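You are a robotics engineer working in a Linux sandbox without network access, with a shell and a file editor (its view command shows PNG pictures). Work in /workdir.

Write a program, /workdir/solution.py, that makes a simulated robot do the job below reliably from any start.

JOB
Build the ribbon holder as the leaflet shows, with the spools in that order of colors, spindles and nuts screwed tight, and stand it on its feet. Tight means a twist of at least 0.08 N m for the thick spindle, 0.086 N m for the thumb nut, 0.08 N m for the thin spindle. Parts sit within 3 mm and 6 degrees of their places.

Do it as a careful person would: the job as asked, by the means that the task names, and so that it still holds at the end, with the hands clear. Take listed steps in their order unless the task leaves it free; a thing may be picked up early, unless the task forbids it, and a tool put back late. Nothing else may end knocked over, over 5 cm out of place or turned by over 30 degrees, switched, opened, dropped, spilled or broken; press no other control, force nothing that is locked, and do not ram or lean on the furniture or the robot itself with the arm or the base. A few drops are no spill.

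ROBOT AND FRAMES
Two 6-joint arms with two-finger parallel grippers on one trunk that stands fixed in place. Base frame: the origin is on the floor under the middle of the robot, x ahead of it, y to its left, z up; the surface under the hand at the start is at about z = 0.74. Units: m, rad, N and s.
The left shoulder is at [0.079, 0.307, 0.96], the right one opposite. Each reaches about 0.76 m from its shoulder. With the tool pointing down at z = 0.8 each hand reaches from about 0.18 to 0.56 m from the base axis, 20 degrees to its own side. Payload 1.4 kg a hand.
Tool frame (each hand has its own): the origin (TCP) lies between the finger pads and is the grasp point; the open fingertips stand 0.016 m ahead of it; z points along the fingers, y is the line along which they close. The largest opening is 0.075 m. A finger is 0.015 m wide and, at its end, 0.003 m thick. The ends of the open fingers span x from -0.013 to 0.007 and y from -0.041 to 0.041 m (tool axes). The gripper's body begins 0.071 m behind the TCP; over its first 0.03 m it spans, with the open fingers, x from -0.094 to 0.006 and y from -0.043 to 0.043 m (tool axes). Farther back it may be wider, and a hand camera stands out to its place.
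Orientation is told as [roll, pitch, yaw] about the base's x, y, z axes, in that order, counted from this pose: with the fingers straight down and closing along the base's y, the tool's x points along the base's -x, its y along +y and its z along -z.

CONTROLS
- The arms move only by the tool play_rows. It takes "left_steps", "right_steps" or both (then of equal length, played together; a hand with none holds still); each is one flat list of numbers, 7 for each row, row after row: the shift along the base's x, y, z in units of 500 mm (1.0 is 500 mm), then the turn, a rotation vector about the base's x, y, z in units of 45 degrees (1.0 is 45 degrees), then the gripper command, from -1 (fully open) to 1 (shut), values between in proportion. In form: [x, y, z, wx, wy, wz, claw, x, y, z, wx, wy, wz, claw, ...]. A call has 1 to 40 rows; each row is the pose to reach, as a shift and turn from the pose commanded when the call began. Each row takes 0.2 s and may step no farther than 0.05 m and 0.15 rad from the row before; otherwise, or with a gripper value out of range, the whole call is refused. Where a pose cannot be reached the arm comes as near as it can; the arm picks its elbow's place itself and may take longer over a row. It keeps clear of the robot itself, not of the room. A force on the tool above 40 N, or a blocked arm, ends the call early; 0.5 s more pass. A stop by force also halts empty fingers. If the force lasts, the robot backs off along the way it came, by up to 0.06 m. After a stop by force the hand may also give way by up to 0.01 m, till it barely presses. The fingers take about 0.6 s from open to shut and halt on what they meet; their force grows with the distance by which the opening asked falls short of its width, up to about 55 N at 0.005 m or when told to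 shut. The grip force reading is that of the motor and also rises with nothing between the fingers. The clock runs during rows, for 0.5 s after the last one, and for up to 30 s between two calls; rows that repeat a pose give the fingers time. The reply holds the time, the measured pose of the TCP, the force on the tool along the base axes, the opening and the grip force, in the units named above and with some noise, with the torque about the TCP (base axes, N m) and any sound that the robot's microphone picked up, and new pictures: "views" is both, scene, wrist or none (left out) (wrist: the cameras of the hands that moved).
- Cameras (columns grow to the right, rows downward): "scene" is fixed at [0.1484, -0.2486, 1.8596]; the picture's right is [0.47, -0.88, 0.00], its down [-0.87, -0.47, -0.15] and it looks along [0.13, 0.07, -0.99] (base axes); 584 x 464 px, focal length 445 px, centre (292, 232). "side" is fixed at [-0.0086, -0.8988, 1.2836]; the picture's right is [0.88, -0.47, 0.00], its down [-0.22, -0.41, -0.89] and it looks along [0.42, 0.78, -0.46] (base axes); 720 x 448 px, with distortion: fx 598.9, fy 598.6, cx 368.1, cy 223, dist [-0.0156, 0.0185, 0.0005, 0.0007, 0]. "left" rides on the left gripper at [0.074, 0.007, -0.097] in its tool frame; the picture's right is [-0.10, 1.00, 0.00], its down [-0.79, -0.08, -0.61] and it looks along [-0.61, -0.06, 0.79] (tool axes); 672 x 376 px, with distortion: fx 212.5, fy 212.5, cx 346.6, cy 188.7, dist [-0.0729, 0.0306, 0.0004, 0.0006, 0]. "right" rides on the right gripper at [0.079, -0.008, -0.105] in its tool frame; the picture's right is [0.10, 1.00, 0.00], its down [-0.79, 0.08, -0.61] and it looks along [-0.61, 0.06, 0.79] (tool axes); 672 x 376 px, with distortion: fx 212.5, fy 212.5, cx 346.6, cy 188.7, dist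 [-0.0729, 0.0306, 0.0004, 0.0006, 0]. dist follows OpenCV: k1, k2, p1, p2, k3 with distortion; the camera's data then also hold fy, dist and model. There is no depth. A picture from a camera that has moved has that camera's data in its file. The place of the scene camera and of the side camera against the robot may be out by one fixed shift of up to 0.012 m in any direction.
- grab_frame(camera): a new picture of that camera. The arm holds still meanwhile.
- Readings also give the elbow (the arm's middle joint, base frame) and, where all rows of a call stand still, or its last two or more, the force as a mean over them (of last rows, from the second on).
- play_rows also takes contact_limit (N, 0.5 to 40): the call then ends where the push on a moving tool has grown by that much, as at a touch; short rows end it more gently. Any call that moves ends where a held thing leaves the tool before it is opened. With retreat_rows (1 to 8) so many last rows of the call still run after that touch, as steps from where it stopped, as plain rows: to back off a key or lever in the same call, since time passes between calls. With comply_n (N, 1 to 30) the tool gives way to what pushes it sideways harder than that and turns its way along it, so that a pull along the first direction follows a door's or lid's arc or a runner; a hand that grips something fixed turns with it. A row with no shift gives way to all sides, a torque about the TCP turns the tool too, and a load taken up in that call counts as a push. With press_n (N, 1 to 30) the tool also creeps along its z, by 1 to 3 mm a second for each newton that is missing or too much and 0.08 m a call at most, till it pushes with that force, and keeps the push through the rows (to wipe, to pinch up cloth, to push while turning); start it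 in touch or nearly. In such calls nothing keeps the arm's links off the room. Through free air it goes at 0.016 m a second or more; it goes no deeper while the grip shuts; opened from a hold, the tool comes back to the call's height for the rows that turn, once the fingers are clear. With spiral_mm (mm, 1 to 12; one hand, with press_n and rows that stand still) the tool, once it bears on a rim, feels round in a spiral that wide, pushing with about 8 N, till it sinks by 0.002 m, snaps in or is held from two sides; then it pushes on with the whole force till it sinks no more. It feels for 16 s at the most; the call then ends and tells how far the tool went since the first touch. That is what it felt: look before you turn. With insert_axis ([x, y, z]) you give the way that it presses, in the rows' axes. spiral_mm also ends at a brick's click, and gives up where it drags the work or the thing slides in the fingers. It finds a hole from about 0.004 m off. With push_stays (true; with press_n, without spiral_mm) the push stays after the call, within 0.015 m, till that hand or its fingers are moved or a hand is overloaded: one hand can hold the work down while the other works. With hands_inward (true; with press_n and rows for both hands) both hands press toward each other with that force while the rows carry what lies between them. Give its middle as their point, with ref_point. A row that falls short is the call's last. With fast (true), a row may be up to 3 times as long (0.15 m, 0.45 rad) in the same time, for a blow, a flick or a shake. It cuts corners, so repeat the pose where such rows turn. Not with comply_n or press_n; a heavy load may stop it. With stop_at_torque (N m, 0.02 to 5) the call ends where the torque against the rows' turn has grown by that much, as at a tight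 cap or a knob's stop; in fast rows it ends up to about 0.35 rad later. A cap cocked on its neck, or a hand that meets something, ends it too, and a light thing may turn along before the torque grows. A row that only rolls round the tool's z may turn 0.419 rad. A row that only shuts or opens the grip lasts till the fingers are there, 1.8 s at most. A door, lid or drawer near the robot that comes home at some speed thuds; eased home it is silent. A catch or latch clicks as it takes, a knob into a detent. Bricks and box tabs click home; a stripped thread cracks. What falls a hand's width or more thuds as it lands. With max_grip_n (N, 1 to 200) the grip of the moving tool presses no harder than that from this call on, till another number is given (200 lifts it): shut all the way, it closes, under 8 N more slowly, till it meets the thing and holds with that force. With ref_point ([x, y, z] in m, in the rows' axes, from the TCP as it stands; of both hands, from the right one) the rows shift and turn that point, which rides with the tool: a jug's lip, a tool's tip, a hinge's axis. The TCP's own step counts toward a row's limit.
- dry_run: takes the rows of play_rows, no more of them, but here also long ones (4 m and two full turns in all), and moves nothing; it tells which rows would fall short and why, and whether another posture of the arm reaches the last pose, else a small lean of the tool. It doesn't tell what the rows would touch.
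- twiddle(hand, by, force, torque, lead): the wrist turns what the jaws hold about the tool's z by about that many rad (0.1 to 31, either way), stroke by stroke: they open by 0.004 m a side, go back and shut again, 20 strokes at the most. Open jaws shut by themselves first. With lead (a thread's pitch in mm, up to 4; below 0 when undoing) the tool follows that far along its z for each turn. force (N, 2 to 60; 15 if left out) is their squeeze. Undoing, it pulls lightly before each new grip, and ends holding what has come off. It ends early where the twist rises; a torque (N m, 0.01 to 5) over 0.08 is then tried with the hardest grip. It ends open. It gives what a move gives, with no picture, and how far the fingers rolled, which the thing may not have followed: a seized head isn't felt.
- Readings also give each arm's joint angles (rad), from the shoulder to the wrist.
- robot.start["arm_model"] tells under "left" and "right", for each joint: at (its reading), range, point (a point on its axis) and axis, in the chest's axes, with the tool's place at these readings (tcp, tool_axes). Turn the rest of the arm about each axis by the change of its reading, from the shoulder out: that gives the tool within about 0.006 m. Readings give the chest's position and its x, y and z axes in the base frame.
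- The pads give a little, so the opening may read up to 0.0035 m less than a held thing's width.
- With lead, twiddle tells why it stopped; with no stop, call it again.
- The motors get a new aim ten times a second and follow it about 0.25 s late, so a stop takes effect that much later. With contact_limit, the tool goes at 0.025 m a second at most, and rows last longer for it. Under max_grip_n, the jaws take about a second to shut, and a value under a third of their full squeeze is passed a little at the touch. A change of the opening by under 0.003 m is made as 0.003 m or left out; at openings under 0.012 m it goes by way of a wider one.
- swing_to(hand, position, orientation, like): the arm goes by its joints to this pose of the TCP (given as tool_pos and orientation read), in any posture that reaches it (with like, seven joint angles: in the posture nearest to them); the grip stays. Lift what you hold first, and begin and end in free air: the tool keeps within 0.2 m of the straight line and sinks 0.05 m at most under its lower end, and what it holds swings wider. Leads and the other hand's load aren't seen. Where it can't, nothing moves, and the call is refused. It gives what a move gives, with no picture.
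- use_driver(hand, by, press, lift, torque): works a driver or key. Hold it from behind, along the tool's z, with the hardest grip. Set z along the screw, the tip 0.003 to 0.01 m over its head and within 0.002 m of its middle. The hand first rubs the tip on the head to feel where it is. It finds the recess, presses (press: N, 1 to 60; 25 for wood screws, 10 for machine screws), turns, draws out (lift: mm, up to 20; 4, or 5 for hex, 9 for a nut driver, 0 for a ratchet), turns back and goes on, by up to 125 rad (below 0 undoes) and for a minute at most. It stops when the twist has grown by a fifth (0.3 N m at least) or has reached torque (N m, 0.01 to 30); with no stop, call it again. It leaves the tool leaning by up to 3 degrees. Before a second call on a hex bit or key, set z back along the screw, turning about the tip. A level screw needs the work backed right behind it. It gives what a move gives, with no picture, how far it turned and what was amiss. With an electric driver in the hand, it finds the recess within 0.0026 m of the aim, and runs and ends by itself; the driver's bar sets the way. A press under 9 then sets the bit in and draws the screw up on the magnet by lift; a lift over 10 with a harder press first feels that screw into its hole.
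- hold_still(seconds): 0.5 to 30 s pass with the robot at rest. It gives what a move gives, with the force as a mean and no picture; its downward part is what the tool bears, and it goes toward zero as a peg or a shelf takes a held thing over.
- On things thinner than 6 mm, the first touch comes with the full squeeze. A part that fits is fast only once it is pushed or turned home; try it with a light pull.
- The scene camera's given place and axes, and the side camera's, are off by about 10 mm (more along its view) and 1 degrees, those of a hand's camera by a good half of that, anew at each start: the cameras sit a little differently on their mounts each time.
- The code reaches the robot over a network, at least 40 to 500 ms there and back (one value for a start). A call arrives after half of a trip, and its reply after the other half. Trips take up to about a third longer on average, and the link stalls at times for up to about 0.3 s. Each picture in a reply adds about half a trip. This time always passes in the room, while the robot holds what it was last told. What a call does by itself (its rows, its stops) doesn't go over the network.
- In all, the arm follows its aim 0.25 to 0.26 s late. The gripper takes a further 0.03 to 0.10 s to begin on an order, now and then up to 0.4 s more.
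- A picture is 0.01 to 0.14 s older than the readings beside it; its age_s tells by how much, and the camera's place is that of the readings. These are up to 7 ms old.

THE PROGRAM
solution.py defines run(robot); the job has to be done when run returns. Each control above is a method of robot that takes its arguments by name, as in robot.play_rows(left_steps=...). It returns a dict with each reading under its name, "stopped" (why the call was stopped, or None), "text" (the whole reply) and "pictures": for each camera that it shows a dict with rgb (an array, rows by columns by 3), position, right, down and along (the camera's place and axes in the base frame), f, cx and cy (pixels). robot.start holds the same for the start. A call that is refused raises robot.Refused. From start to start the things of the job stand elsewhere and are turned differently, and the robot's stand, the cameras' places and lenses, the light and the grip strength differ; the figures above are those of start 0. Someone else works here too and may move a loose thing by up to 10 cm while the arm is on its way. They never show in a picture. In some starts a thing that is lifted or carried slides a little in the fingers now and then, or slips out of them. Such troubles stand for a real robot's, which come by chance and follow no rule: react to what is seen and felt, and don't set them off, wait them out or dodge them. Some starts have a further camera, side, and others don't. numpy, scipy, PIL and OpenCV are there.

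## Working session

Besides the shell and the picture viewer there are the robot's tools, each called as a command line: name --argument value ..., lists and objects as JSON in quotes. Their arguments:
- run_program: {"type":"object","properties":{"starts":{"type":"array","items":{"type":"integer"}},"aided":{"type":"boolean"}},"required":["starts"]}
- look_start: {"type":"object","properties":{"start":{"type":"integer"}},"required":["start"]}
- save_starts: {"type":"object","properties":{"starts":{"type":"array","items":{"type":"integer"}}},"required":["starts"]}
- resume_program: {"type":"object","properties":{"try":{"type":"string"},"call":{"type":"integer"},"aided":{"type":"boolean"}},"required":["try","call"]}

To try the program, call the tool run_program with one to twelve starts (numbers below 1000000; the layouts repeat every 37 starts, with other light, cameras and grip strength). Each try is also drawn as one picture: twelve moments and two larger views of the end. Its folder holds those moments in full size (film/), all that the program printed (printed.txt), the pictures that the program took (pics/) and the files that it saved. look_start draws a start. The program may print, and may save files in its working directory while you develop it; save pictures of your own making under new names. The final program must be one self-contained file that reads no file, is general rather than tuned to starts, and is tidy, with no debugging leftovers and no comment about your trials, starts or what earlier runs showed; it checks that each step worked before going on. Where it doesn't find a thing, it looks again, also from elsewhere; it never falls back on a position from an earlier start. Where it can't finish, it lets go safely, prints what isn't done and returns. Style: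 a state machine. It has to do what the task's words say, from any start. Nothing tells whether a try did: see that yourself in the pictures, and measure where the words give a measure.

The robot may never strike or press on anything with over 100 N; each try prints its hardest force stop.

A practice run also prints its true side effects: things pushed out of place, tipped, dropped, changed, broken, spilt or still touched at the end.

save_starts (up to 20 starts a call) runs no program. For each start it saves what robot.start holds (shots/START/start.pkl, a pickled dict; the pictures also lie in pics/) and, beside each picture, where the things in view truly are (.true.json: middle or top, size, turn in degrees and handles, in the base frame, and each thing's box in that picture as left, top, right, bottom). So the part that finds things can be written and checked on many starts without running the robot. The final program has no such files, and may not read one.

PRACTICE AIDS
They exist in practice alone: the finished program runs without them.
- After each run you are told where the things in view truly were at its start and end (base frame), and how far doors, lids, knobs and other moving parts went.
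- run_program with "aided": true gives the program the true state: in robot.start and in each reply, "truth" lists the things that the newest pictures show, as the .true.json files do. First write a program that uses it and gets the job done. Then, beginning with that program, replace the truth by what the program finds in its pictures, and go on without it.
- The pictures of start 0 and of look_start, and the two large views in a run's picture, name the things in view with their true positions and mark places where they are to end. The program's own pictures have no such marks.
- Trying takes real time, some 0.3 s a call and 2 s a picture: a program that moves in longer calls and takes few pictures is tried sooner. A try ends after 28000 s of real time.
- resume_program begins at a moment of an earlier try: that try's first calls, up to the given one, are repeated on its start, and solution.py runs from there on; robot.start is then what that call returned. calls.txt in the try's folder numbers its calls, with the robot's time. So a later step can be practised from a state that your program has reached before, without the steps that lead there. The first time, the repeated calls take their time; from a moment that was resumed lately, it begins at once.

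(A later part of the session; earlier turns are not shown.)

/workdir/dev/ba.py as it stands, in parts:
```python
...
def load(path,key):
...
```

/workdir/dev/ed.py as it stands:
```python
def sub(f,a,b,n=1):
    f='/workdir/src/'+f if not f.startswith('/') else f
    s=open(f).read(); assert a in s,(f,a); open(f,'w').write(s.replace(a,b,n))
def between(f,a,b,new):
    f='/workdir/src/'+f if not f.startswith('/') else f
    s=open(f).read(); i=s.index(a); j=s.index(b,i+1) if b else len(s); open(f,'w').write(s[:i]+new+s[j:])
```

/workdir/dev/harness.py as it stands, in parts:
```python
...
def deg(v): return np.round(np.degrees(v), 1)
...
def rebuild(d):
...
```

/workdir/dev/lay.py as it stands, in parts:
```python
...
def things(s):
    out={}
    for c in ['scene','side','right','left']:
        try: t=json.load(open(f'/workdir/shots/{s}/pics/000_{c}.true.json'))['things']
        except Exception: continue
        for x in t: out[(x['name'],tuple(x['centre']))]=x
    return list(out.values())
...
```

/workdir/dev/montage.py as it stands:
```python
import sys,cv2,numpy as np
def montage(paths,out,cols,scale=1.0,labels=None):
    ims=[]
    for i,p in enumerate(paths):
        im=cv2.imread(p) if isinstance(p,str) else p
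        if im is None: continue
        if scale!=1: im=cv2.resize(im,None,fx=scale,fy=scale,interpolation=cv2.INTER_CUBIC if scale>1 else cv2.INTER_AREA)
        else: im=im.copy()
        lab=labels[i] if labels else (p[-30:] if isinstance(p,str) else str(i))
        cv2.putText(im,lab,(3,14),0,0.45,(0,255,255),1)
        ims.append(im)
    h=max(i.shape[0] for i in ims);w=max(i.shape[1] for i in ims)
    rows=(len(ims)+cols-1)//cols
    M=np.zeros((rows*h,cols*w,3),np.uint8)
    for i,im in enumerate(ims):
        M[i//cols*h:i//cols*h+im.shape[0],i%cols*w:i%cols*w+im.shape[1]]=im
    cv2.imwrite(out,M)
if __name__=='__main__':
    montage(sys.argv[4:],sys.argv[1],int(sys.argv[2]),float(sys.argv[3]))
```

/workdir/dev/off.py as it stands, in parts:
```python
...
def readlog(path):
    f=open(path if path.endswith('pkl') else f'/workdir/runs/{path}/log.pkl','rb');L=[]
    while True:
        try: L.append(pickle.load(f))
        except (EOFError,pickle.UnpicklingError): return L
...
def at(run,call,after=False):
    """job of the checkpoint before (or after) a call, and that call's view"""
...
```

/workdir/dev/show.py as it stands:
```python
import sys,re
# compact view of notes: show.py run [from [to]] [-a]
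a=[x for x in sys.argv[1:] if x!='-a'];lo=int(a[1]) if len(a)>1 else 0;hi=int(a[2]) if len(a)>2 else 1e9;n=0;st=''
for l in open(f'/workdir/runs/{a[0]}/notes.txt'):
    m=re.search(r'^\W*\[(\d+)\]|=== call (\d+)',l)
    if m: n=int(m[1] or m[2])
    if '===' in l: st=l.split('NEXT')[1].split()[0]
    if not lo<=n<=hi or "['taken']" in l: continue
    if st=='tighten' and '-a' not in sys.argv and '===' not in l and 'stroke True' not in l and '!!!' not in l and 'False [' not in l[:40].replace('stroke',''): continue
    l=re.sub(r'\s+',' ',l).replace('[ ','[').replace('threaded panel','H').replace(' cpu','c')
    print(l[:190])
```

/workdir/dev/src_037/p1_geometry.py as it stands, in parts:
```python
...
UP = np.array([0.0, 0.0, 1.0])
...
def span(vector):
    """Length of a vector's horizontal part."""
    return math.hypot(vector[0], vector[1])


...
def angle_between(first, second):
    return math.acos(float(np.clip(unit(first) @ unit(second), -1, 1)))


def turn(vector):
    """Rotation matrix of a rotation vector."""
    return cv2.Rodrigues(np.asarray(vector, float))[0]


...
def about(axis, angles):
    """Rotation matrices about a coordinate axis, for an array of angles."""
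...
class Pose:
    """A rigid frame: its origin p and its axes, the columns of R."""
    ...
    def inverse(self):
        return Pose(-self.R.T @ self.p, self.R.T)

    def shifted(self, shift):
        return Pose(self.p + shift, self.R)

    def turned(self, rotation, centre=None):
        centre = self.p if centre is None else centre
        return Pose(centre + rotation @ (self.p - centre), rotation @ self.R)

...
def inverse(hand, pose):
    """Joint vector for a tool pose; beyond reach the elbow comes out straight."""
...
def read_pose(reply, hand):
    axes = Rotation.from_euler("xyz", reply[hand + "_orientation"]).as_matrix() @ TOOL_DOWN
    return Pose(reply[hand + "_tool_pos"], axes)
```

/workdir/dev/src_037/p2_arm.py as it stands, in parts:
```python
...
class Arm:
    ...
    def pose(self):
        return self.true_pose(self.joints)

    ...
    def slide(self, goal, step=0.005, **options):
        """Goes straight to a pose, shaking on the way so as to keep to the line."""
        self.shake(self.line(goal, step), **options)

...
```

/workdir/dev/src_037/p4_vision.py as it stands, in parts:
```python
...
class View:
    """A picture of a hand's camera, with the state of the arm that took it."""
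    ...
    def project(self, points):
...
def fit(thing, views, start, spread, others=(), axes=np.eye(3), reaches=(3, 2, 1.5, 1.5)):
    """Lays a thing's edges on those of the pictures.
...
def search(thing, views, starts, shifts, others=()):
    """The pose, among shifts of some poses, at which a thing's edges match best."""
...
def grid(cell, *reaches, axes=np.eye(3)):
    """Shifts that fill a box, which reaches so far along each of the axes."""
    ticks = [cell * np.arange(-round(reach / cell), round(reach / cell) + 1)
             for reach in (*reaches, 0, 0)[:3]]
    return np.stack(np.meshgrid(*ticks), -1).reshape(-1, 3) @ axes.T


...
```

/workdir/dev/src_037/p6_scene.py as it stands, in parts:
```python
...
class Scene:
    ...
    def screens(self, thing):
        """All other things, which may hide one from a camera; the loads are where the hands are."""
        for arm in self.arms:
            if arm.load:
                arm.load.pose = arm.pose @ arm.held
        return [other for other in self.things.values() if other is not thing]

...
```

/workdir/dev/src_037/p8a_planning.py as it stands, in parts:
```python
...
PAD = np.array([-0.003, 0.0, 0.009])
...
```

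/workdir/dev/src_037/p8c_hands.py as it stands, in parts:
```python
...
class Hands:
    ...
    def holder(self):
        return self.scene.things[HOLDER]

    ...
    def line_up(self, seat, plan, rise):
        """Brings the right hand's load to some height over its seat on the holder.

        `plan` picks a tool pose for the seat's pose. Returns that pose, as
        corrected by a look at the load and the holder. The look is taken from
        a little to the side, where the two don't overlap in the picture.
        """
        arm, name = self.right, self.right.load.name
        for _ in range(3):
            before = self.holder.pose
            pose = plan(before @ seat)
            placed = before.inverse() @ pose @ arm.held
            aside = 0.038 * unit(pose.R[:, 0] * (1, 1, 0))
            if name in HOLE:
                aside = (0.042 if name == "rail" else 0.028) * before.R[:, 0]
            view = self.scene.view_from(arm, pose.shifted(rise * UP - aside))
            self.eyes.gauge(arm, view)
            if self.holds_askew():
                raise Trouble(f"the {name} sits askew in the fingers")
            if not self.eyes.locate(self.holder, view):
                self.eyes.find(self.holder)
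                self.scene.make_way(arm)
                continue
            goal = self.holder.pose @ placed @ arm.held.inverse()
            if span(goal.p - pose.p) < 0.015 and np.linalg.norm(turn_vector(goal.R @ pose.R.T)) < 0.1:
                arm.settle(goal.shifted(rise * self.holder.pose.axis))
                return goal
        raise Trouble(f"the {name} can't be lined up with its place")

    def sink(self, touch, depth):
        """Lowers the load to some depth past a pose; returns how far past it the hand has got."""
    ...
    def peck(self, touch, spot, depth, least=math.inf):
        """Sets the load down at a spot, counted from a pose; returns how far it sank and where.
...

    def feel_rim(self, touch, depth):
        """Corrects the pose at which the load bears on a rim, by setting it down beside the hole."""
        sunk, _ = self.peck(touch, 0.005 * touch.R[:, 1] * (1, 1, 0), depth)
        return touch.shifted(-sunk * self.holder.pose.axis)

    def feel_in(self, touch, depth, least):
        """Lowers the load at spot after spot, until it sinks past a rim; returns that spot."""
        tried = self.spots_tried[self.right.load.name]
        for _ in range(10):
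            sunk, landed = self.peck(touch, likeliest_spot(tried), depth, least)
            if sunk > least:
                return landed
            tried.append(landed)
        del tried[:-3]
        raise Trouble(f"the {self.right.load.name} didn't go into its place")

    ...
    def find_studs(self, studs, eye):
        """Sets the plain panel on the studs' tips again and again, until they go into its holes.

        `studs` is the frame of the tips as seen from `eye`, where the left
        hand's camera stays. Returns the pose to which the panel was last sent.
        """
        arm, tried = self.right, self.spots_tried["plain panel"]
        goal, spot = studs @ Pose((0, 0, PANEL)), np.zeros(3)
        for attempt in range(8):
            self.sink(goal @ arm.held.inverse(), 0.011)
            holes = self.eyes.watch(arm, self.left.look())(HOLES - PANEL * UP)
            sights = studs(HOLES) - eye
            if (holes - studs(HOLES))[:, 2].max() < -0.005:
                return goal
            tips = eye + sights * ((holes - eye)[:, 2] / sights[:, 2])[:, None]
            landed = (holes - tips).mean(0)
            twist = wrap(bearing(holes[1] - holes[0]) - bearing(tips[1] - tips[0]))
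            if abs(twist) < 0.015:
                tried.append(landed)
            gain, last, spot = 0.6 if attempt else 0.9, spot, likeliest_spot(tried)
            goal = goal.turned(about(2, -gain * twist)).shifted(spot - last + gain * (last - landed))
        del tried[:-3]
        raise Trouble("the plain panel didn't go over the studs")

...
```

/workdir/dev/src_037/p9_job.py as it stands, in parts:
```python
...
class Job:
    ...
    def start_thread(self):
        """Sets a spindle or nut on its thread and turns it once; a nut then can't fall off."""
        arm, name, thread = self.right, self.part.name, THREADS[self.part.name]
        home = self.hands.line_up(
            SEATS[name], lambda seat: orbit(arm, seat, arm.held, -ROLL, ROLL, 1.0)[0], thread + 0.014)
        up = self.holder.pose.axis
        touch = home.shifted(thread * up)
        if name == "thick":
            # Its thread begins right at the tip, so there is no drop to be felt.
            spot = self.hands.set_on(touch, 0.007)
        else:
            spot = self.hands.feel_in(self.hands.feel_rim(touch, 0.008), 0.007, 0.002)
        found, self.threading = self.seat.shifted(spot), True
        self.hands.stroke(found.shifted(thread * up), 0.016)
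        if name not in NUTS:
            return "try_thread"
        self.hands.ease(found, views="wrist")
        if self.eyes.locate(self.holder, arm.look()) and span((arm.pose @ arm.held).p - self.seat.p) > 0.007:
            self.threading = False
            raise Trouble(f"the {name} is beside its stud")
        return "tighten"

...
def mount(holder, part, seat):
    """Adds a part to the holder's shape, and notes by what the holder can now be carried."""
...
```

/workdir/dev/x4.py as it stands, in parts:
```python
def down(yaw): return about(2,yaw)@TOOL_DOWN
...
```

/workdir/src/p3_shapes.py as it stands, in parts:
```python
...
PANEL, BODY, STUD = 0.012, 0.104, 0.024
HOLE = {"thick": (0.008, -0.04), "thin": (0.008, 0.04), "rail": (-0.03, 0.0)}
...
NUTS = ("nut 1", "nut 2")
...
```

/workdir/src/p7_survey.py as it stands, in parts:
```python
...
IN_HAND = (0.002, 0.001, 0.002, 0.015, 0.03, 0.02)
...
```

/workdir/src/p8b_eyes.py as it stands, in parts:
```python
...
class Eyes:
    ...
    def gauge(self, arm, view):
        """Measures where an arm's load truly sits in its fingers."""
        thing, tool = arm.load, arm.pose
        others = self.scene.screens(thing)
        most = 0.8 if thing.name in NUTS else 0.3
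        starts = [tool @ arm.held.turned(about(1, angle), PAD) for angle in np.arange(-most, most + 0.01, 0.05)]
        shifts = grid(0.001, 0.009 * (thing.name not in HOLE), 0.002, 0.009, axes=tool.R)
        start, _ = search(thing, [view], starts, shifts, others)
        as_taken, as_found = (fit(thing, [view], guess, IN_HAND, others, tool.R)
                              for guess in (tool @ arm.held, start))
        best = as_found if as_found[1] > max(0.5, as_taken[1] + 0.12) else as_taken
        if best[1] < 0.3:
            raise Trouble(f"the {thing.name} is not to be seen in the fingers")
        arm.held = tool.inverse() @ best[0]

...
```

View /tmp/a.png

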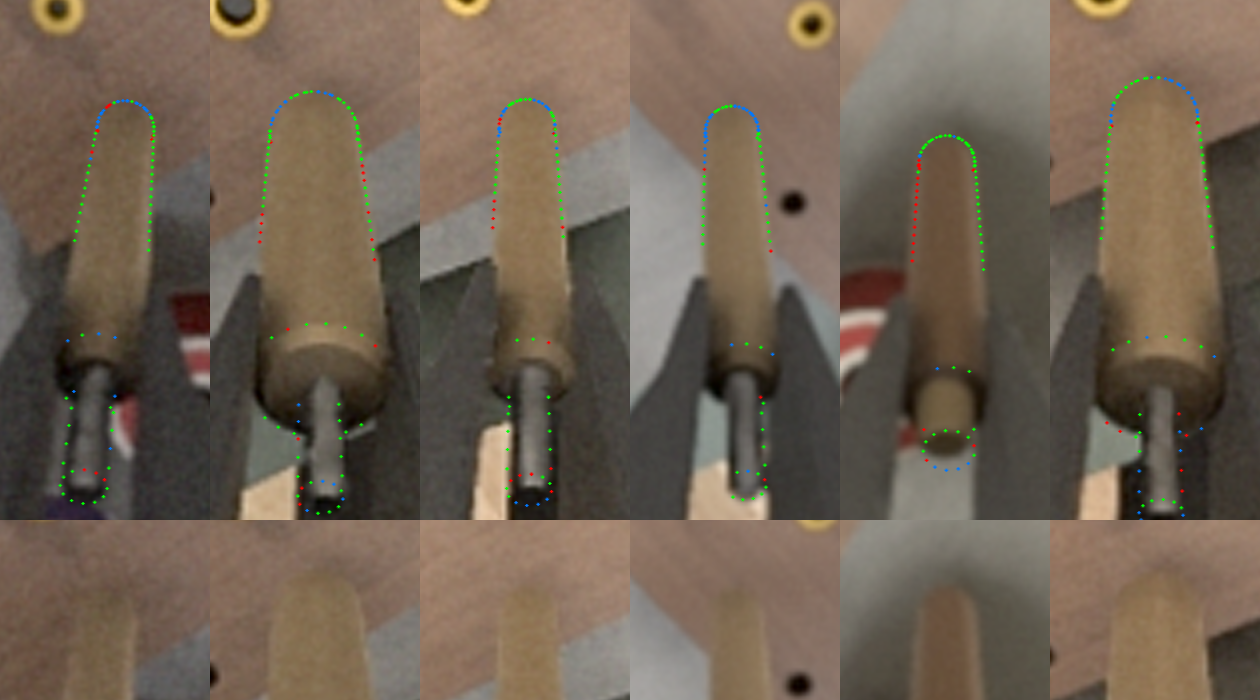

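```bash
cd /workdir/dev; cat > v1.py <<'EOF'
from off import *
import off
C=pickle.load(open('/tmp/rods.pkl','rb'));R=[]
for run,name,((d1,p1),(d2,p2)) in C:
    if name!='rail': continue
    job=rebuild(d2);a=job.right;v=View(a,p2);t=job.things[name];h0=a.held;tool=a.pose;others=job.scene.screens(t);row=[]
    def foot(p):
        f=(tool.inverse()@p).p-a.mount.p;return 1000*(f[0]/f[2]*0.2+a.mount.p[0])
    for dt,dz in ((0,0),(0.07,0),(-0.07,0),(0.0,0.005),(-0.15,0)):
        h=h0.turned(about(1,dt),PAD).shifted((0,0,dz))
        starts=[tool@h.turned(about(1,x),PAD) for x in np.arange(-0.3,0.31,0.025)]
        s,_=search(t,[v],starts,grid(0.001,0,0.002,0.009,axes=tool.R),others)
        A,B=(fit(t,[v],g,IN_HAND,others,tool.R) for g in (tool@h,s))
        row.append((foot(A[0]),A[1],foot(B[0]),B[1],1000*((tool.inverse()@B[0]).p[2]-h0.p[2])))
    row=np.array(row);m=np.median(row[:,2]);R.append(row)
    bad=(abs(row[:,0]-m)>1.5)
    print(run[4:],'found err',(row[:,2]-m).round(0),'dz',row[:,4].round(0),'gain when off',(row[bad,3]-row[bad,1]).round(2),'when on',(row[~bad,3]-row[~bad,1]).round(2))
EOF
python3 v1.py | cut -c1-190 | sed 's/  */ /g' | tail -28
```

```text
start37 found err [ 0. 0. 0. -0. -0.] dz [7. 5. 7. 7. 7.] gain when off [0.11 0.11 0.19] when on [-0.02 -0.02]
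start38 found err [ 0. -0. 0. 0. -0.] dz [1. 1. 6. 7. 1.] gain when off [0.44 0.2 0.23] when on [ 0. -0.01]
start39 found err [ 0. 0. -0. 0. -0.] dz [6. 7. 5. 6. 6.] gain when off [0.33 0.29 0.17] when on [-0.03 -0.01]
start40 found err [ 0. -0. -0. 0. 0.] dz [ 3. 3. -1. 3. 3.] gain when off [0.24 0.39] when on [-0.01 0. 0.03]
start42 found err [ 0. 0. 0. -0. -0.] dz [1. 1. 1. 1. 1.] gain when off [0.33 0.25 0.47] when on [0. 0.05]
start44 found err [ 0. 0. 0. -0. -0.] dz [4. 5. 4. 5. 4.] gain when off [0.26 0.27 0.22] when on [-0.07 -0.02]
start45 found err [ 0. -0. 0. 0. -0.] dz [5. 5. 5. 5. 5.] gain when off [0.35 0.22 0.39] when on [-0.05 0.01]
start47 found err [ 0. 0. -0. 0. 0.] dz [ 1. 2. -0. 1. 1.] gain when off [0.33 0.23 0.39] when on [0.01 0.06]
start55 found err [ 0. -0. 0. -0. 0.] dz [4. 4. 4. 4. 4.] gain when off [0.23 0.15 0.41] when on [-0.01 -0.03]
start59 found err [-0. -0. 0. 0. 0.] dz [-2. -2. -2. -2. -2.] gain when off [0.26 0.11 0.28] when on [ 0.02 -0.01]
start62 found err [ 0. -0. -0. 0. 0.] dz [1. 1. 1. 1. 1.] gain when off [0.32 0.02 0.06] when on [-0.01 0.03]
start69 found err [-0. 0. 0. -0. 0.] dz [7. 8. 6. 7. 7.] gain when off [0.3 0.21 0.19] when on [-0.07 0. ]
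start0 found err [ 0. 0. -0. -0. 0.] dz [ 7. 7. 7. -3. 7.] gain when off [0.3 0.25 0.4 ] when on [0.01 0.02]
start1 found err [-0. 0. 0. 0. -0.] dz [2. 5. 6. 2. 2.] gain when off [0.4 0.25 0.23] when on [-0.05 -0.07]
start2 found err [ 0. -0. 0. 0. -0.] dz [5. 6. 5. 5. 5.] gain when off [0.32 0.19 0.17] when on [0.01 0.02]
start3 found err [ 0. -0. 0. -0. 0.] dz [5. 5. 5. 5. 5.] gain when off [0.22 0.14 0.16] when on [-0.02 -0.01]
start4 found err [-0. 0. 0. 0. -0.] dz [ 9. 8. 9. 10. 9.] gain when off [0.35 0.16 0.2 ] when on [-0. 0.02]
start5 found err [ 0. -0. 0. -0. 0.] dz [ 1. -3. 1. 1. 1.] gain when off [0.28 0.19 0.2 ] when on [-0.02 -0.07]
start12 found err [ 0. -0. 0. 0. -0.] dz [-2. -2. 9. 11. -2.] gain when off [0.3 0.31 0.34 0.31] when on [0.03]
start13 found err [ 0. 0. -0. -0. 0.] dz [4. 7. 4. 4. 4.] gain when off [0.36 0.16 0.42] when on [0. 0.]
start14 found err [-0. 0. 0. 0. -0.] dz [7. 7. 7. 7. 7.] gain when off [0.59 0.3 0.38] when on [-0.01 0. ]
start15 found err [ 0. -0. -0. 0. 0.] dz [5. 5. 0. 5. 5.] gain when off [0.16 0.28 0.42] when on [-0.04 -0.01]
start16 found err [ 0. 0. -0. 0. -0.] dz [ 7. 8. -1. 8. 7.] gain when off [0.28 0.22 0.39] when on [0.04 0.07]
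start17 found err [ 0. 0. -0. -0. 0.] dz [4. 2. 3. 4. 4.] gain when off [0.19 0.23 0.22 0.25] when on [0.02]
start27 found err [ 0. -0. -0. 0. 0.] dz [4. 4. 5. 4. 4.] gain when off [0.23 0.27 0.33] when on [ 0.01 -0.01]
start32 found err [ 0. -0. 0. -0. 0.] dz [-2. -9. 1. -2. -2.] gain when off [0.17 0.06 0.06] when on [0.01 0.02]
start6 found err [ 0. 0. -0. -0. 0.] dz [2. 5. 2. 2. 2.] gain when off [0.25 0.23 0.26] when on [-0.02 -0. ]
start9 found err [ 0. -0. 0. 0. -0.] dz [ 6. -1. 6. 6. 6.] gain when off [0.26 0.21 0.2 0.3 ] when on [0.01]
```

```bash
cd /workdir/dev; cat > st1.py <<'EOF'
import glob,re,numpy as np,collections
D=collections.defaultdict(list);P=collections.defaultdict(list)
for f in sorted(glob.glob('/workdir/runs/03[7-9]_*/notes.txt')+glob.glob('/workdir/runs/04*/notes.txt')):
    part=None;rim=None;n=0
    for l in open(f):
        if 'NEXT' in l: part=l.split("['")[-1].split("'")[0];kind='spool' if part in 'pink orange teal blue purple red yellow green'.split() else part[:3]
        if 'NEXT take_part' in l: n=0
        m=re.search(r'peck \[(.*?)\] sunk (\S+) landed \[(.*?)\]',l)
        if not m: continue
        spot=np.array(m[1].split(),float);sunk=float(m[2]);landed=np.array(m[3].split(),float)
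        if abs(np.hypot(*spot)-5)<0.11 and kind!='spool': rim=(spot/5,sunk);continue
        n+=1
        if sunk>{'rai':4,'spool':5}.get(kind,2):
            P[kind].append(n)
            if rim and kind!='spool' and part!='thick': y=rim[0];D[kind].append((rim[1],landed@(y[1],-y[0]),landed@y))
for k,v in D.items():
    v=np.array(v);print(k,len(v),'mean',v.mean(0).round(2),'sd',v.std(0).round(2),'slope',np.polyfit(v[:,0],v[:,1],1).round(2));print('  ',' '.join('%.1f:%.1f'%tuple(r[:2]) for r in sorted(v.tolist())))
for k,v in P.items(): print(k,'pecks',sorted(collections.Counter(v).items()))
EOF
python3 st1.py; python3 show.py 037_start13 | awk '/NEXT lay_on/{p=1} /NEXT check_part \[.plain/{p=0} p' | cut -c1-110 | head -48
```

```text
thi 11 mean [ 0.22 -0.01 -0.18] sd [0.74 0.69 0.93] slope [ 0.34 -0.09]
   -1.0:-0.9 -0.8:-0.7 -0.4:-0.5 -0.1:0.9 -0.0:0.5 0.1:0.5 0.5:-0.5 0.8:0.7 0.9:-1.1 0.9:0.5 1.5:0.5
rai 10 mean [1.98 0.7  0.15] sd [4.11 1.91 0.45] slope [ 0.42 -0.13]
   -6.0:-1.1 -0.4:-0.7 0.2:0.1 0.6:-0.3 1.0:-0.4 2.0:-0.2 2.4:-0.0 2.5:0.9 7.9:4.0 9.6:4.8
nut 20 mean [0.45 0.47 0.43] sd [0.71 1.06 0.92] slope [0.91 0.06]
   -1.0:0.6 -0.7:-1.0 -0.5:-1.2 -0.0:-0.0 -0.0:0.5 0.1:0.4 0.2:-0.8 0.3:-1.1 0.3:1.4 0.4:1.3 0.5:-0.8 0.6:-0.4 0.6:0.3 0.6:1.9 0.7:0.5 1.1:1.4 1.1:1.6 1.4:1.0 1.5:2.3 1.9:1.5
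thi pecks [(1, 8), (2, 3), (3, 2), (5, 1)]
rai pecks [(1, 5), (2, 2), (3, 1), (39, 1), (59, 1)]
spool pecks [(1, 77), (2, 2), (5, 1)]
nut pecks [(1, 8), (2, 5), (3, 4), (4, 2), (11, 1)]
=== call 728 time 1658.9c 110 NEXT lay_on ['plain panel'] 
 [733] locate l H True [444.8 76.1 762.4] yaw -90.2 tilt [-0.1 0.4] 0.73/249 0.73/249 TRUE [457 71 755] y179.0
 [733] studs [445.7 75.7 890.4] yaw -90.0 tilt [-0.1 0.4] vs [0.1 -0.6 0. ] eye [-63.4 -6. 209.3] 0.59/44 
 [736] watch [444.4 79.4 924.5] yaw -90.7 tilt [-2.9 0.7] off [-2.8 2.7 3.8] 0.82/130 threaded [457 71 755] y1
 [738] watch [445.8 77.2 911.6] yaw -90.0 tilt [-0.8 1.4] off [-0.4 0.3 -0.3] 0.83/130 threaded [457 71 755] y
 [740] sink 0.5 [0.7 1.2 -0.5] 
 [741] watch [447. 76.9 903.3] yaw -89.8 tilt [0.3 -0. ] off [0.8 -0.1 1.2] 0.87/130 threaded [457 71 755] y17
 [743] sink 0.4 [1. 0.1 -0.4] 
 [744] watch [445.3 75.4 903.2] yaw -90.1 tilt [0. -0.3] off [0.7 0.6 1. ] 0.84/130 threaded [457 71 755] y179
 [746] sink 2.8 [1.1 -0.2 -2.8] 
 [747] watch [445.2 75.5 900.5] yaw -90.1 tilt [0.1 0.3] off [1.1 -0.3 0.9] 0.84/130 threaded [457 71 755] y17
 [749] sink -0.0 [1.9 -0.1 -0. ] 
 [750] watch [447.1 76.7 903.5] yaw -90.1 tilt [0.3 -0.3] off [1.7 -0.3 0.9] 0.83/130 threaded [457 71 755] y1
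 [752] sink 3.2 [2. -0. -3.2] 
 [753] watch [445.8 76.4 900. ] yaw -90.0 tilt [-0.1 0.3] off [1.7 -1. 0.7] 0.85/130 threaded [457 71 755] y17
 [755] sink 2.1 [1.2 0.5 -2.1] 
 [756] watch [445.6 75.7 901.3] yaw -89.9 tilt [0.1 0.1] off [0.7 0.3 1. ] 0.82/130 threaded [457 71 755] y179
 [758] sink 2.4 [0.5 0.9 -2.4] 
 [759] watch [445.5 75.4 900.9] yaw -89.9 tilt [0.1 0.3] off [0.4 0.5 0.8] 0.87/130 threaded [457 71 755] y179
 [761] sink -0.4 [1.6 1.2 0.4] 
 [762] watch [448.5 75.1 903.9] yaw -90.0 tilt [0.7 -0.4] off [0.9 0.6 0.9] 0.84/130 threaded [457 71 755] y17
!!! [762] TROUBLE lay_on ['plain panel'] the plain panel didn't go over the studs 
=== call 762 time 1734.7c 113 NEXT recover ['plain panel'] 
=== call 765 time 1741.8c 113 NEXT lay_on ['plain panel'] 
 [769] locate l H True [444.2 76.3 762.9] yaw -89.9 tilt [0.1 0.4] 0.75/252 0.75/252 TRUE [457 71 755] y179.0 
 [769] studs [444.5 75.8 890.9] yaw -89.8 tilt [0.1 0.4] vs [-0.5 -0.3 -0. ] eye [-51.6 -28.8 218.5] 0.80/44 
 [772] watch [447.4 76.6 930. ] yaw -89.9 tilt [-0.4 -0.1] off [0.3 1. 1.1] 0.82/130 threaded [457 71 755] y17
 [774] watch [444.6 75.5 911.8] yaw -89.9 tilt [-0.6 0.8] off [1. -0.7 0.4] 0.82/130 threaded [457 71 755] y17
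 [776] sink 4.5 [0. -0.2 -4.5] 
 [777] watch [444. 76. 898.7] yaw -90.0 tilt [0.4 -1.2] off [-0.5 0.5 0.1] 0.78/130 threaded [457 71 755] y179
 [779] sink 1.8 [0.3 -0.1 -1.8] 
 [780] watch [445.7 77.6 900.9] yaw -89.4 tilt [-0.3 -0.2] off [-0.9 0.7 -0.1] 0.82/130 threaded [457 71 755] 
 [782] sink -1.0 [2.1 0.9 1. ] 
 [783] watch [447.3 76.4 904.4] yaw -89.7 tilt [0.3 -0.4] off [-1.1 0.9 0.4] 0.86/130 threaded [457 71 755] y1
 [785] sink -0.8 [1.8 1.1 0.8] 
 [786] watch [446.1 74.9 903.9] yaw -89.8 tilt [0.7 -0.2] off [-0.7 0.3 -0.1] 0.84/130 threaded [458 71 755] y
 [788] sink -1.4 [2.3 1. 1.4] 
 [789] watch [445.3 73.9 904.4] yaw -89.8 tilt [1.4 -0.2] off [-1. 0.7 -0. ] 0.85/130 threaded [458 71 755] y1
 [791] sink -0.8 [2.6 -0.6 0.8] 
 [792] watch [445.7 74.2 903.7] yaw -90.3 tilt [1. 0.1] off [0.9 -1.2 -0.1] 0.83/130 threaded [458 71 755] y17
 [794] sink 2.6 [2. -0.3 -2.6] 
 [795] watch [443.5 76.7 899.8] yaw -90.5 tilt [-0. -0.6] off [0.4 -1.1 -0.5] 0.81/130 threaded [458 71 755] y
 [797] sink -1.0 [2.6 1.1 1. ] 
 [798] watch [445.3 78.7 904.1] yaw -89.9 tilt [0.9 -0.3] off [0.9 -1.1 0. ] 0.83/130 threaded [458 71 755] y1
!!! [798] TROUBLE lay_on ['plain panel'] the plain panel didn't go over the studs 
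=== call 798 time 1811.5c 115 NEXT recover ['plain panel'] 
=== call 801 time 1818.6c 115 NEXT lay_on ['plain panel'] 
 [805] locate l H True [444.8 76.4 762.9] yaw -89.7 tilt [-0.1 0.4] 0.69/252 0.70/251 TRUE [458 71 755] y179.0
```

```bash
cd /workdir/runs; for d in 036* 037*; do echo -n "${d:4}: "; grep -E " sink |TROUBLE lay_on" $d/notes.txt | awk '{if ($1=="!!!") printf "| "; else printf "%s ", $3}'; echo; done; cd ../dev; python3 show.py 037_start13 805 830 | cut -c1-110 | grep -v locate | head -14; cat > v1.py <<'EOF'
from off import *
import off
L=readlog('037_start13')
for c in (746,752,755,758,776,794): print(c,L[c][2]['right_wrist_force'],L[c][2]['right_moment'])
ims=[]
for c in (753,777):
    job,v=at('037_start13',c);p=job.holder.pose((0,0,BODY+STUD));u=v.project(p).astype(int)
    ims.append(cv2.resize(v.rgb[max(0,u[1]-70):u[1]+70,u[0]-105:u[0]+105,::-1],(630,420),interpolation=cv2.INTER_CUBIC))
cv2.imwrite('/tmp/a.png',np.hstack(ims))
EOF
python3 v1.py
```

```text
start0: 12.2 
start12: 9.4 
start13: 0.5 0.4 2.8 -0.0 3.2 2.1 2.4 -0.4 | 4.5 1.8 -1.0 -0.8 -1.4 -0.8 2.6 -1.0 | 8.3 
start14: -0.6 8.6 
start15: 7.4 
start16: 8.1 
start17: 12.1 
start19: 
start27: 6.1 
start32: -0.8 -0.5 -0.9 -0.9 -1.0 -1.1 -1.1 -1.0 | 7.9 
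start6: 9.8 
start7: 
start9: 12.4 
 [805] studs [445.4 76.6 890.9] yaw -89.4 tilt [-0.1 0.4] vs [-0.3 0. -0. ] eye [-36.1 -62.4 204.5] 0.64/44 
 [808] watch [446.4 78.3 928.9] yaw -89.6 tilt [0.2 0.2] off [0.1 0.4 -0.2] 0.71/149 threaded [458 71 755] y17
 [810] watch [444.8 77.8 913.5] yaw -89.4 tilt [-0.3 0.4] off [-0.7 0.6 0.7] 0.73/151 threaded [458 71 755] y1
 [812] sink 8.3 [-0.7 0.2 -8.3] 
 [813] watch [444.1 77.2 893.3] yaw -89.5 tilt [1.5 -0.6] off [-0.4 0.5 -1.5] 0.72/153 threaded [458 71 755] y
 [815] watch [445.7 77.2 881. ] yaw -88.8 tilt [1.4 -0.7] off [0.1 0.1 0.8] 0.77/131 threaded [458 71 755] y17
 [817] let go t 1850.0 [446.1 41.6 868.8] yaw -178.5 tilt [-86.8 -2.3] roll 99.4 aim-p [0.6 -0.1 -1.9] open 21
=== call 818 time 1852.1c 117 NEXT check_part ['plain panel'] 
 [823] height plain panel 0.1 0.57/153 
=== call 823 time 1866.6c 118 NEXT place_holder ['nut 1'] 
 [830] grip r H t 1882.4 [401.2 63.6 898.3] yaw -133.6 tilt [10.3 -10.4] roll 2.0 aim-p [0.5 0.7 -0.3] open 4.
746 [-0.8, -0.3, -0.2] [-0.02, 0.02, 0.0]
752 [0.2, -0.5, -0.4] [-0.06, 0.05, 0.0]
755 [-1.5, 0.7, 1.0] [-0.04, 0.04, -0.03]
758 [-1.9, 0.8, 0.5] [-0.05, 0.06, -0.01]
776 [-0.9, 0.3, -0.7] [-0.02, 0.01, -0.01]
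794 [-1.8, -1.4, -0.3] [-0.08, 0.01, -0.02]
```

View /tmp/a.png

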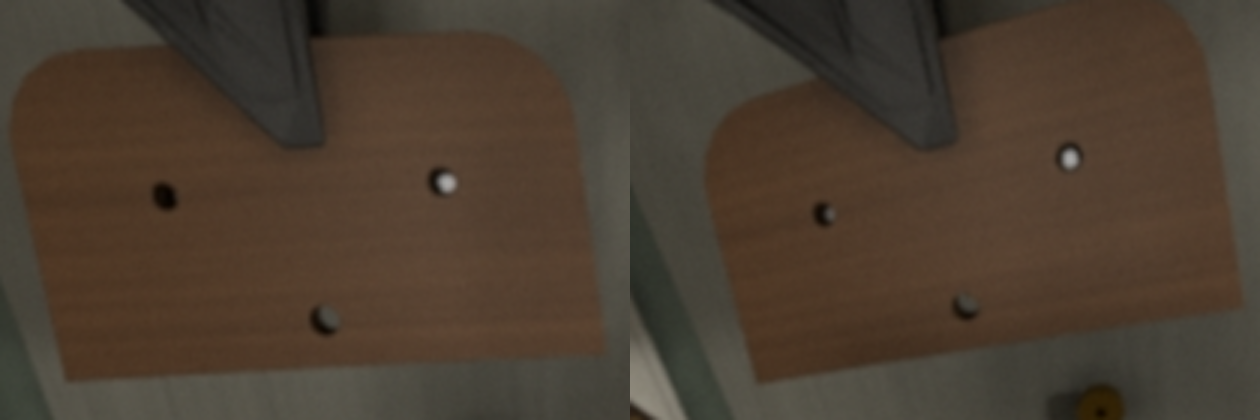

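```bash
cd /workdir/dev; cat > e1.py <<'EOF'
from ed import *
sub('p8c_hands.py','''        for attempt in range(8):
            self.sink(goal @ arm.held.inverse(), 0.011)
''','''        for attempt in range(6):
            touch = goal @ arm.held.inverse()
            if self.sink(touch, 0.011) > 0.001:
                arm.slide(touch.shifted(-0.021 * UP), fading=6, free=False)
''')
between('p8c_hands.py','    def feel_rim','    def feel_in','''    def feel_rim(self, touch, depth):
        """Corrects the pose at which the load bears on a rim, by setting it down beside the hole.

        What a picture has wrong in height, it has wrong along its line of sight.
        """
        arm = self.right
        sunk, _ = self.peck(touch, 0.005 * touch.R[:, 1] * (1, 1, 0), depth)
        sight = touch.R @ (arm.held(arm.load.bottom) - arm.mount.p)
        return touch.shifted(-sunk * sight / (sight @ self.holder.pose.axis))

''')
sub('p8c_hands.py','''                aside = (0.042 if name == "rail" else 0.028) * before.R[:, 0]
''','''                aside = (HOLE[name][0] + 0.068) * before.R[:, 0]
''')
sub('p9_job.py','''        touch = home.shifted(thread * up)
''','''        touch = self.hands.feel_rim(home.shifted(thread * up), 0.008)
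''')
sub('p9_job.py','''self.hands.feel_in(self.hands.feel_rim(touch, 0.008), 0.007, 0.002)''','''self.hands.feel_in(touch, 0.007, 0.002)''')
between('p8b_eyes.py','        most = 0.8 if thing.name in NUTS','        if best[1] < 0.3:','''        most = 0.8 if thing.name in NUTS else 0.3
        # A rod's slide and its lean look alike; which it is shows when it is set down.
        step, reach, margin = (0.025, 0, 0.05) if thing.name in HOLE else (0.05, 0.009, 0.12)
        starts = [tool @ arm.held.turned(about(1, angle), PAD) for angle in np.arange(-most, most + 0.01, step)]
        start, _ = search(thing, [view], starts, grid(0.001, reach, 0.002, reach, axes=tool.R), others)
        as_taken, as_found = (fit(thing, [view], guess, IN_HAND, others, tool.R)
                              for guess in (tool @ arm.held, start))
        best = as_found if as_found[1] > max(0.5, as_taken[1] + margin) else as_taken
''')
EOF
python3 e1.py; python3 br.py | grep -E "rail|tilt>"; python3 show.py 037_start27 | awk '/NEXT take_part \[.pink/{p=1} /NEXT slip_on/{if(p)exit} p' | grep -v "^===" | cut -c1-130 | awk 'NR<=22 || NR>64'
```

```text
033_start62 rail True tilt 0.2 foot moved [ 0.5 -0.5] gauge [ 3.   3.  -5.   3.2  3.1]
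037_start32 rail True tilt 0.8 foot moved [ 0.5 -1.2] gauge [1.1 1.1 1.2 6.7 1.1]
86 tilt>1.5: 1 gauge misses>1.5 [ 7 11 15 15 11]
 [315] locate r pink True [501.3 0.3 769. ] yaw 0.0 tilt [0. 0.] TRUE [502 -23 759] y43.0 t0 
 [318] locate r pink True [504.8 2.1 769. ] yaw 0.0 tilt [0. 0.] TRUE [502 -23 759] y43.0 t0 
 [321] locate r pink True [503.4 -0.9 769. ] yaw 0.0 tilt [0. 0.] TRUE [502 -23 759] y43.0 t0 
 [324] SAYS ['right hand out of reach, approached as far as the arm can: row 2 (row 2: joint 4 at its end (1 is at the shoulder); 
!!! [324] TROUBLE take_part ['pink'] a pose was out of the right arm's reach 
 [327] locate r pink True [504.2 1.4 769. ] yaw 0.0 tilt [0. 0.] TRUE [502 -23 759] y43.0 t0 
 [330] locate r pink True [503.4 0. 769. ] yaw 0.0 tilt [0. 0.] TRUE [502 -23 759] y43.0 t0 
 [333] locate r pink True [506.9 2.6 769. ] yaw 0.0 tilt [0. 0.] TRUE [502 -23 759] y43.0 t0 
 [336] locate r pink True [502.3 -0.6 769. ] yaw 0.0 tilt [0. 0.] TRUE [502 -23 759] y43.0 t0 
 [339] locate r pink True [505.2 2.6 769. ] yaw 0.0 tilt [0. 0.] TRUE [502 -23 759] y43.0 t0 
!!! [339] TROUBLE take_part ['pink'] the pink is not where it seemed to be 
 [342] locate r pink True [503. 0.6 769. ] yaw 0.0 tilt [0. 0.] TRUE [502 -23 759] y43.0 t0 
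 [345] locate r pink True [507. 2.9 769. ] yaw 0.0 tilt [0. 0.] TRUE [502 -23 759] y43.0 t0 
 [348] locate r pink True [502.4 -1.1 769. ] yaw 0.0 tilt [0. 0.] TRUE [502 -23 759] y43.0 t0 
 [351] locate r pink True [510.3 8.6 772. ] yaw 0.0 tilt [0. 0.] TRUE [502 -23 759] y43.0 t0 
 [354] locate r pink True [502.6 -0.5 769. ] yaw 0.0 tilt [0. 0.] TRUE [502 -23 759] y43.0 t0 
!!! [354] TROUBLE take_part ['pink'] the pink is not where it seemed to be 
 [357] locate r pink True [504.4 1.1 769. ] yaw 0.0 tilt [0. 0.] TRUE [502 -23 759] y43.0 t0 
 [360] locate r pink True [503.7 -1.1 769. ] yaw 0.0 tilt [0. 0.] TRUE [502 -23 759] y43.0 t0 
 [363] locate r pink True [506.4 2.6 769. ] yaw 0.0 tilt [0. 0.] TRUE [502 -23 759] y43.0 t0 
 [366] locate r pink True [502.9 -0.7 769. ] yaw 0.0 tilt [0. 0.] TRUE [502 -23 759] y43.0 t0 
 [369] locate r pink True [504.6 -0.8 767.5] yaw 0.0 tilt [0. 0.] TRUE [502 -23 759] y43.0 t0 Traceback (most recent call last):
  File "/workdir/dev/show.py", line 11, in <module>
    print(l[:190])
    ~~~~~^^^^^^^^^
BrokenPipeError: [Errno 32] Broken pipe
```

```bash
cd /workdir/dev; grep -h "out of reach" ../runs/037*/notes.txt | cut -c1-230; cat > v1.py <<'EOF'
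from off import *
import off
run='037_start27';L=readlog(run)
for c in range(327,346):
    n,k,r=L[c]
    if 'views' in k: p=read_pose(r,'right');print(c,inverse('right',p),p.p,'lean',deg(angle_between(p.axis,-UP)))
job,v=at(run,327);print(job.right.errors,{n:t.pose.p for n,t in job.things.items() if span(t.pose.p-job.things['pink'].pose.p)<0.2})
for c in range(321,325): print(c,L[c][0],[k for k in L[c][1] if 'steps' not in k],inverse('right',read_pose(L[c][2],'right')))
print(L[324][2]['text'][:420])
EOF
python3 v1.py;  python3 show.py 037_start15 | grep -B4 -A6 TROUBLE | cut -c1-150;  python3 show.py 037_start12 | grep -B4 -A4 TROUBLE | cut -c1-150
```

```text
   [415] SAYS ['right hand out of reach, approached as far as the arm can: row 1 (row 1: joint 4 at its end (1 is at the shoulder); short by 0.006 m and 0.052 rad)']
   [504] SAYS ['right hand out of reach, approached as far as the arm can: row 1 (row 1: joint 4 at its end (1 is at the shoulder); short by 0.014 m and 0.14 rad)']
   [489] SAYS ['right hand out of reach, approached as far as the arm can: row 4 (row 4: joint 4 at its end (1 is at the shoulder); short by 0.007 m and 0.052 rad)']
   [551] SAYS ['right hand out of reach, approached as far as the arm can: row 4 (row 4: joint 4 at its end (1 is at the shoulder); short by 0.01 m and 0.07 rad)']
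   [613] SAYS ['right hand out of reach, approached as far as the arm can: row 4 (row 4: joint 4 at its end (1 is at the shoulder); short by 0.016 m and 0.105 rad)']
   [675] SAYS ['right hand out of reach, approached as far as the arm can: row 4 (row 4: joint 4 at its end (1 is at the shoulder); short by 0.017 m and 0.105 rad)']
   [324] SAYS ['right hand out of reach, approached as far as the arm can: row 2 (row 2: joint 4 at its end (1 is at the shoulder); short by 0.011 m and 0.035 rad)']
327 [ 0.6107  1.2046  0.6365  1.4174 -0.0037 -1.8887] [ 0.4967 -0.0446  0.8065] lean 6.7
330 [ 0.5152  1.1307  0.6784  1.2053 -0.1748 -0.6687] [ 0.5007 -0.0481  0.828 ] lean 12.4
333 [ 0.6033  1.2379  0.4757  1.4925 -0.0274 -1.9049] [ 0.5087 -0.0358  0.829 ] lean 4.0
336 [0.5384 1.069  0.8235 1.0682 0.0028 0.1195] [ 0.4895 -0.0379  0.8222] lean 10.4
339 [ 0.6016  1.2182  0.5169  1.4764 -0.0243 -1.9086] [ 0.5074 -0.0383  0.8286] lean 4.2
342 [ 0.5146  1.1309  0.7124  1.1791 -0.1898 -0.669 ] [ 0.4978 -0.0472  0.8194] lean 12.8
345 [ 0.5986  1.226   0.4685  1.5065 -0.0364 -1.9087] [ 0.5089 -0.0367  0.8364] lean 4.0
[[ 0.0606 -0.0132  0.0068 -0.0655  0.0182 -0.0491]
 [ 0.      0.0013 -0.002   0.0019  0.0004  0.    ]
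 [ 0.      0.      0.      0.0026  0.0027  0.    ]] {'threaded panel': array([ 0.4274, -0.1501,  0.7612]), 'pink': array([ 0.5034, -0.0009,  0.769 ]), 'orange': array([0.3222, 0.0427, 0.769 ]), 'blue': array([0.5157, 0.1877, 0.7682]), 'yellow': array([ 0.5112, -0.1312,  0.7816])}
321 play_rows ['views'] [ 0.5142  1.1057  0.7618  1.1538 -0.1883 -0.6691]
322 play_rows [] [ 0.5141  1.1053  0.7625  1.1535 -0.1883 -0.6693]
323 play_rows [] [ 0.5929  1.2416  0.4215  1.5012 -0.0495 -1.8719]
324 play_rows ['views'] [ 0.6019  1.2334  0.4681  1.4971 -0.033  -1.9081]
time_s: 886.0
left_tool_pos: [0.3266, 0.4421, 1.0622]
left_orientation: [-0.003, -0.345, 0.498]
left_wrist_force: [-0.9, -0.9, -0.1]
left_moment: [-0.01, 0.02, -0.01]
left_gripper_width: 0.0679
left_grasp_force: 0.1
left_joint angles: [-0.492, 0.01, 0.0, 1.48, 1.306, 1.569, 0.005]
left_elbow: [0.0799, 0.3108, 1.224]
right_tool_pos: [0.5095, -0.0349, 0.8329]
right_orientation: [0.043, -0.05, 2.508]
right_wrist_force: 
 [351] height pink -1.4 0.98/51 
=== call 351 time 971.8c 67 NEXT place_holder ['orange'] 
=== call 351 time 971.8c 67 NEXT take_part ['orange'] 
 [354] locate r orange True [298.7 90.2 769.2] yaw 0.0 tilt [0. 0.] TRUE [314 90 759] y-167.0 t0 
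!!! [357] TROUBLE take_part ['orange'] the fingers missed the orange 
=== call 357 time 992.0c 68 NEXT recover ['orange'] 
=== call 358 time 994.3c 68 NEXT place_holder ['orange'] 
=== call 358 time 994.3c 68 NEXT take_part ['orange'] 
 [361] locate r orange True [271.1 34. 776.7] yaw 0.0 tilt [0. 0.] TRUE [288 29 759] y-165.0 t0 
 [365] locate r orange True [270.6 31.7 769.9] yaw 0.0 tilt [0. 0.] TRUE [288 29 759] y-165.0 t0 
 [368] grip r orange t 1017.1 [271.1 29.6 773.7] yaw -75.0 tilt [-0. 0.3] roll -42.3 aim-p [-0. -0.4 -1.1] open 49.0 F [2.5 4.4 1.2] Mz -0.01 
 [502] height red -2.2 1.00/47 
=== call 502 time 1346.2c 81 NEXT place_holder ['yellow'] 
=== call 502 time 1346.2c 81 NEXT take_part ['yellow'] 
 [505] locate r yellow True [511.6 23.5 782. ] yaw 0.0 tilt [0. 0.] TRUE [517 30 765] y69.0 t0 
!!! [505] TROUBLE take_part ['yellow'] the right hand can't get at the yellow 
=== call 505 time 1354.3c 82 NEXT recover ['yellow'] 
=== call 505 time 1354.3c 82 NEXT place_holder ['yellow'] 
=== call 505 time 1354.3c 82 NEXT take_part ['yellow'] 
 [508] locate r yellow True [510.5 22.6 782. ] yaw 0.0 tilt [0. 0.] TRUE [517 30 765] y69.0 t0 
```

```bash
cd /workdir/dev; grep -l "out of reach" ../runs/037*/notes.txt; cat > v1.py <<'EOF'
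from off import *
import re
for f in glob.glob('/workdir/runs/037*/notes.txt'):
    cs=[int(m) for m in re.findall(r'\[(\d+)\] SAYS \[.right hand out of',open(f).read())]
    if not cs or '27' in f: continue
    run=f.split('/')[-2];L=readlog(run)
    for c in cs[:2]:
        print(run,c,L[c][0],[k for k in L[c][1]],len(L[c][1]['right_steps'])//7)
        for d in (c-2,c-1,c):
            r=L[d][2]
            if 'right_tool_pos' in r: print('  ',d,L[d][0],inverse('right',read_pose(r,'right')),r['right_joint angles'],read_pose(r,'right').p)
        b=read_pose([L[d][2] for d in range(c) if 'right_tool_pos' in L[d][2]][-1],'right')
        for row in np.reshape(L[c][1]['right_steps'],(-1,7))[:4]: print('      ',inverse('right',Pose(b.p+row[:3]*0.5,turn(row[3:6]*np.pi/4)@b.R)))
EOF
python3 v1.py
```

```text
../runs/037_start13/notes.txt
../runs/037_start19/notes.txt
../runs/037_start27/notes.txt
037_start19 489 play_rows ['right_steps'] 7
   487 play_rows [-0.4774  0.0509  1.442   1.349   0.0253  0.014 ] [-0.478, 0.051, 0.0, 1.443, 1.347, 1.595, 0.014] [ 0.3265 -0.4419  1.06  ]
   488 play_rows [-0.4774  0.051   1.4415  1.3494  0.0253  0.014 ] [-0.478, 0.051, 0.0, 1.443, 1.347, 1.595, 0.014] [ 0.3265 -0.4419  1.0601]
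   489 play_rows [-0.4552  0.1374  1.2183  1.5202  0.0412  0.0336] [-0.456, 0.138, 0.0, 1.216, 1.52, 1.611, 0.033] [ 0.3301 -0.4382  1.0891]
       [-0.4641  0.0803  1.3474  1.4224  0.0348  0.0126]
       [-0.4407  0.2061  1.2123  1.5321  0.0757  0.0575]
       [-0.4713  0.0811  1.2435  1.4937  0.0221 -0.0015]
       [-0.4408  0.2253  1.1461  1.579   0.0757  0.0575]
037_start19 551 play_rows ['right_steps'] 7
   549 play_rows [-0.478   0.0514  1.4432  1.3502  0.0275  0.0114] [-0.478, 0.052, 0.0, 1.442, 1.351, 1.599, 0.012] [ 0.3258 -0.4423  1.0595]
   550 play_rows [-0.4779  0.052   1.4417  1.3511  0.0275  0.0116] [-0.478, 0.052, 0.0, 1.442, 1.351, 1.599, 0.012] [ 0.3259 -0.4423  1.0597]
   551 play_rows [-0.4579  0.1449  1.2178  1.5199  0.042   0.0262] [-0.457, 0.145, 0.0, 1.218, 1.52, 1.613, 0.026] [ 0.3305 -0.4398  1.0871]
       [-0.4651  0.0822  1.3483  1.4256  0.0394  0.008 ]
       [-0.4418  0.2078  1.2136  1.5351  0.0801  0.053 ]
       [-0.4723  0.0827  1.2447  1.4968  0.0266 -0.0061]
       [-0.4418  0.2269  1.1476  1.5819  0.0801  0.053 ]
037_start13 415 play_rows ['right_steps'] 6
   413 play_rows [ 1.0894  1.0326  1.0234  1.0744 -0.0303 -1.7362] [1.089, 1.033, 0.0, 1.023, 1.075, 1.541, -1.737] [0.3261 0.1266 0.7927]
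   414 play_rows [ 0.6681  0.8064  0.6227  1.5093 -0.025   0.9478] [0.668, 0.808, 0.0, 0.618, 1.511, 1.545, 0.948] [0.4025 0.0211 0.9971]
   415 play_rows [ 0.657   0.7866  0.6374  1.5105 -0.0254  1.0437] [0.656, 0.789, 0.0, 0.634, 1.513, 1.545, 1.045] [0.4048 0.0193 1.0029]
       [ 0.6479  0.7944  0.607   1.5283 -0.0265  1.0705]
       [ 0.6275  0.7817  0.5925  1.5465 -0.0281  1.1932]
       [ 0.6275  0.745   0.7505  1.4765 -0.0288  1.1933]
       [ 0.6276  0.715   0.8948  1.4134 -0.0294  1.1935]
037_start13 504 play_rows ['right_steps'] 6
   502 play_rows [ 1.0839  1.06    0.9857  1.0871 -0.031  -1.7458] [1.084, 1.061, 0.0, 0.983, 1.091, 1.539, -1.745] [0.3302 0.1288 0.7889]
   503 play_rows [ 0.6577  0.807   0.6066  1.5087 -0.0193  0.9471] [0.658, 0.808, 0.0, 0.606, 1.51, 1.55, 0.948] [0.4084 0.0183 1.0008]
   504 play_rows [ 0.6573  0.8069  0.6063  1.5087 -0.0215  0.9703] [0.658, 0.808, 0.0, 0.606, 1.51, 1.55, 0.97] [0.4086 0.0194 1.0012]
       [ 0.6379  0.7955  0.5892  1.5285 -0.0194  1.0707]
       [ 0.618   0.7838  0.5721  1.5482 -0.0195  1.1943]
       [ 0.618   0.7434  0.7367  1.4778 -0.0199  1.1944]
       [ 0.6181  0.711   0.8851  1.4157 -0.0203  1.1945]
```

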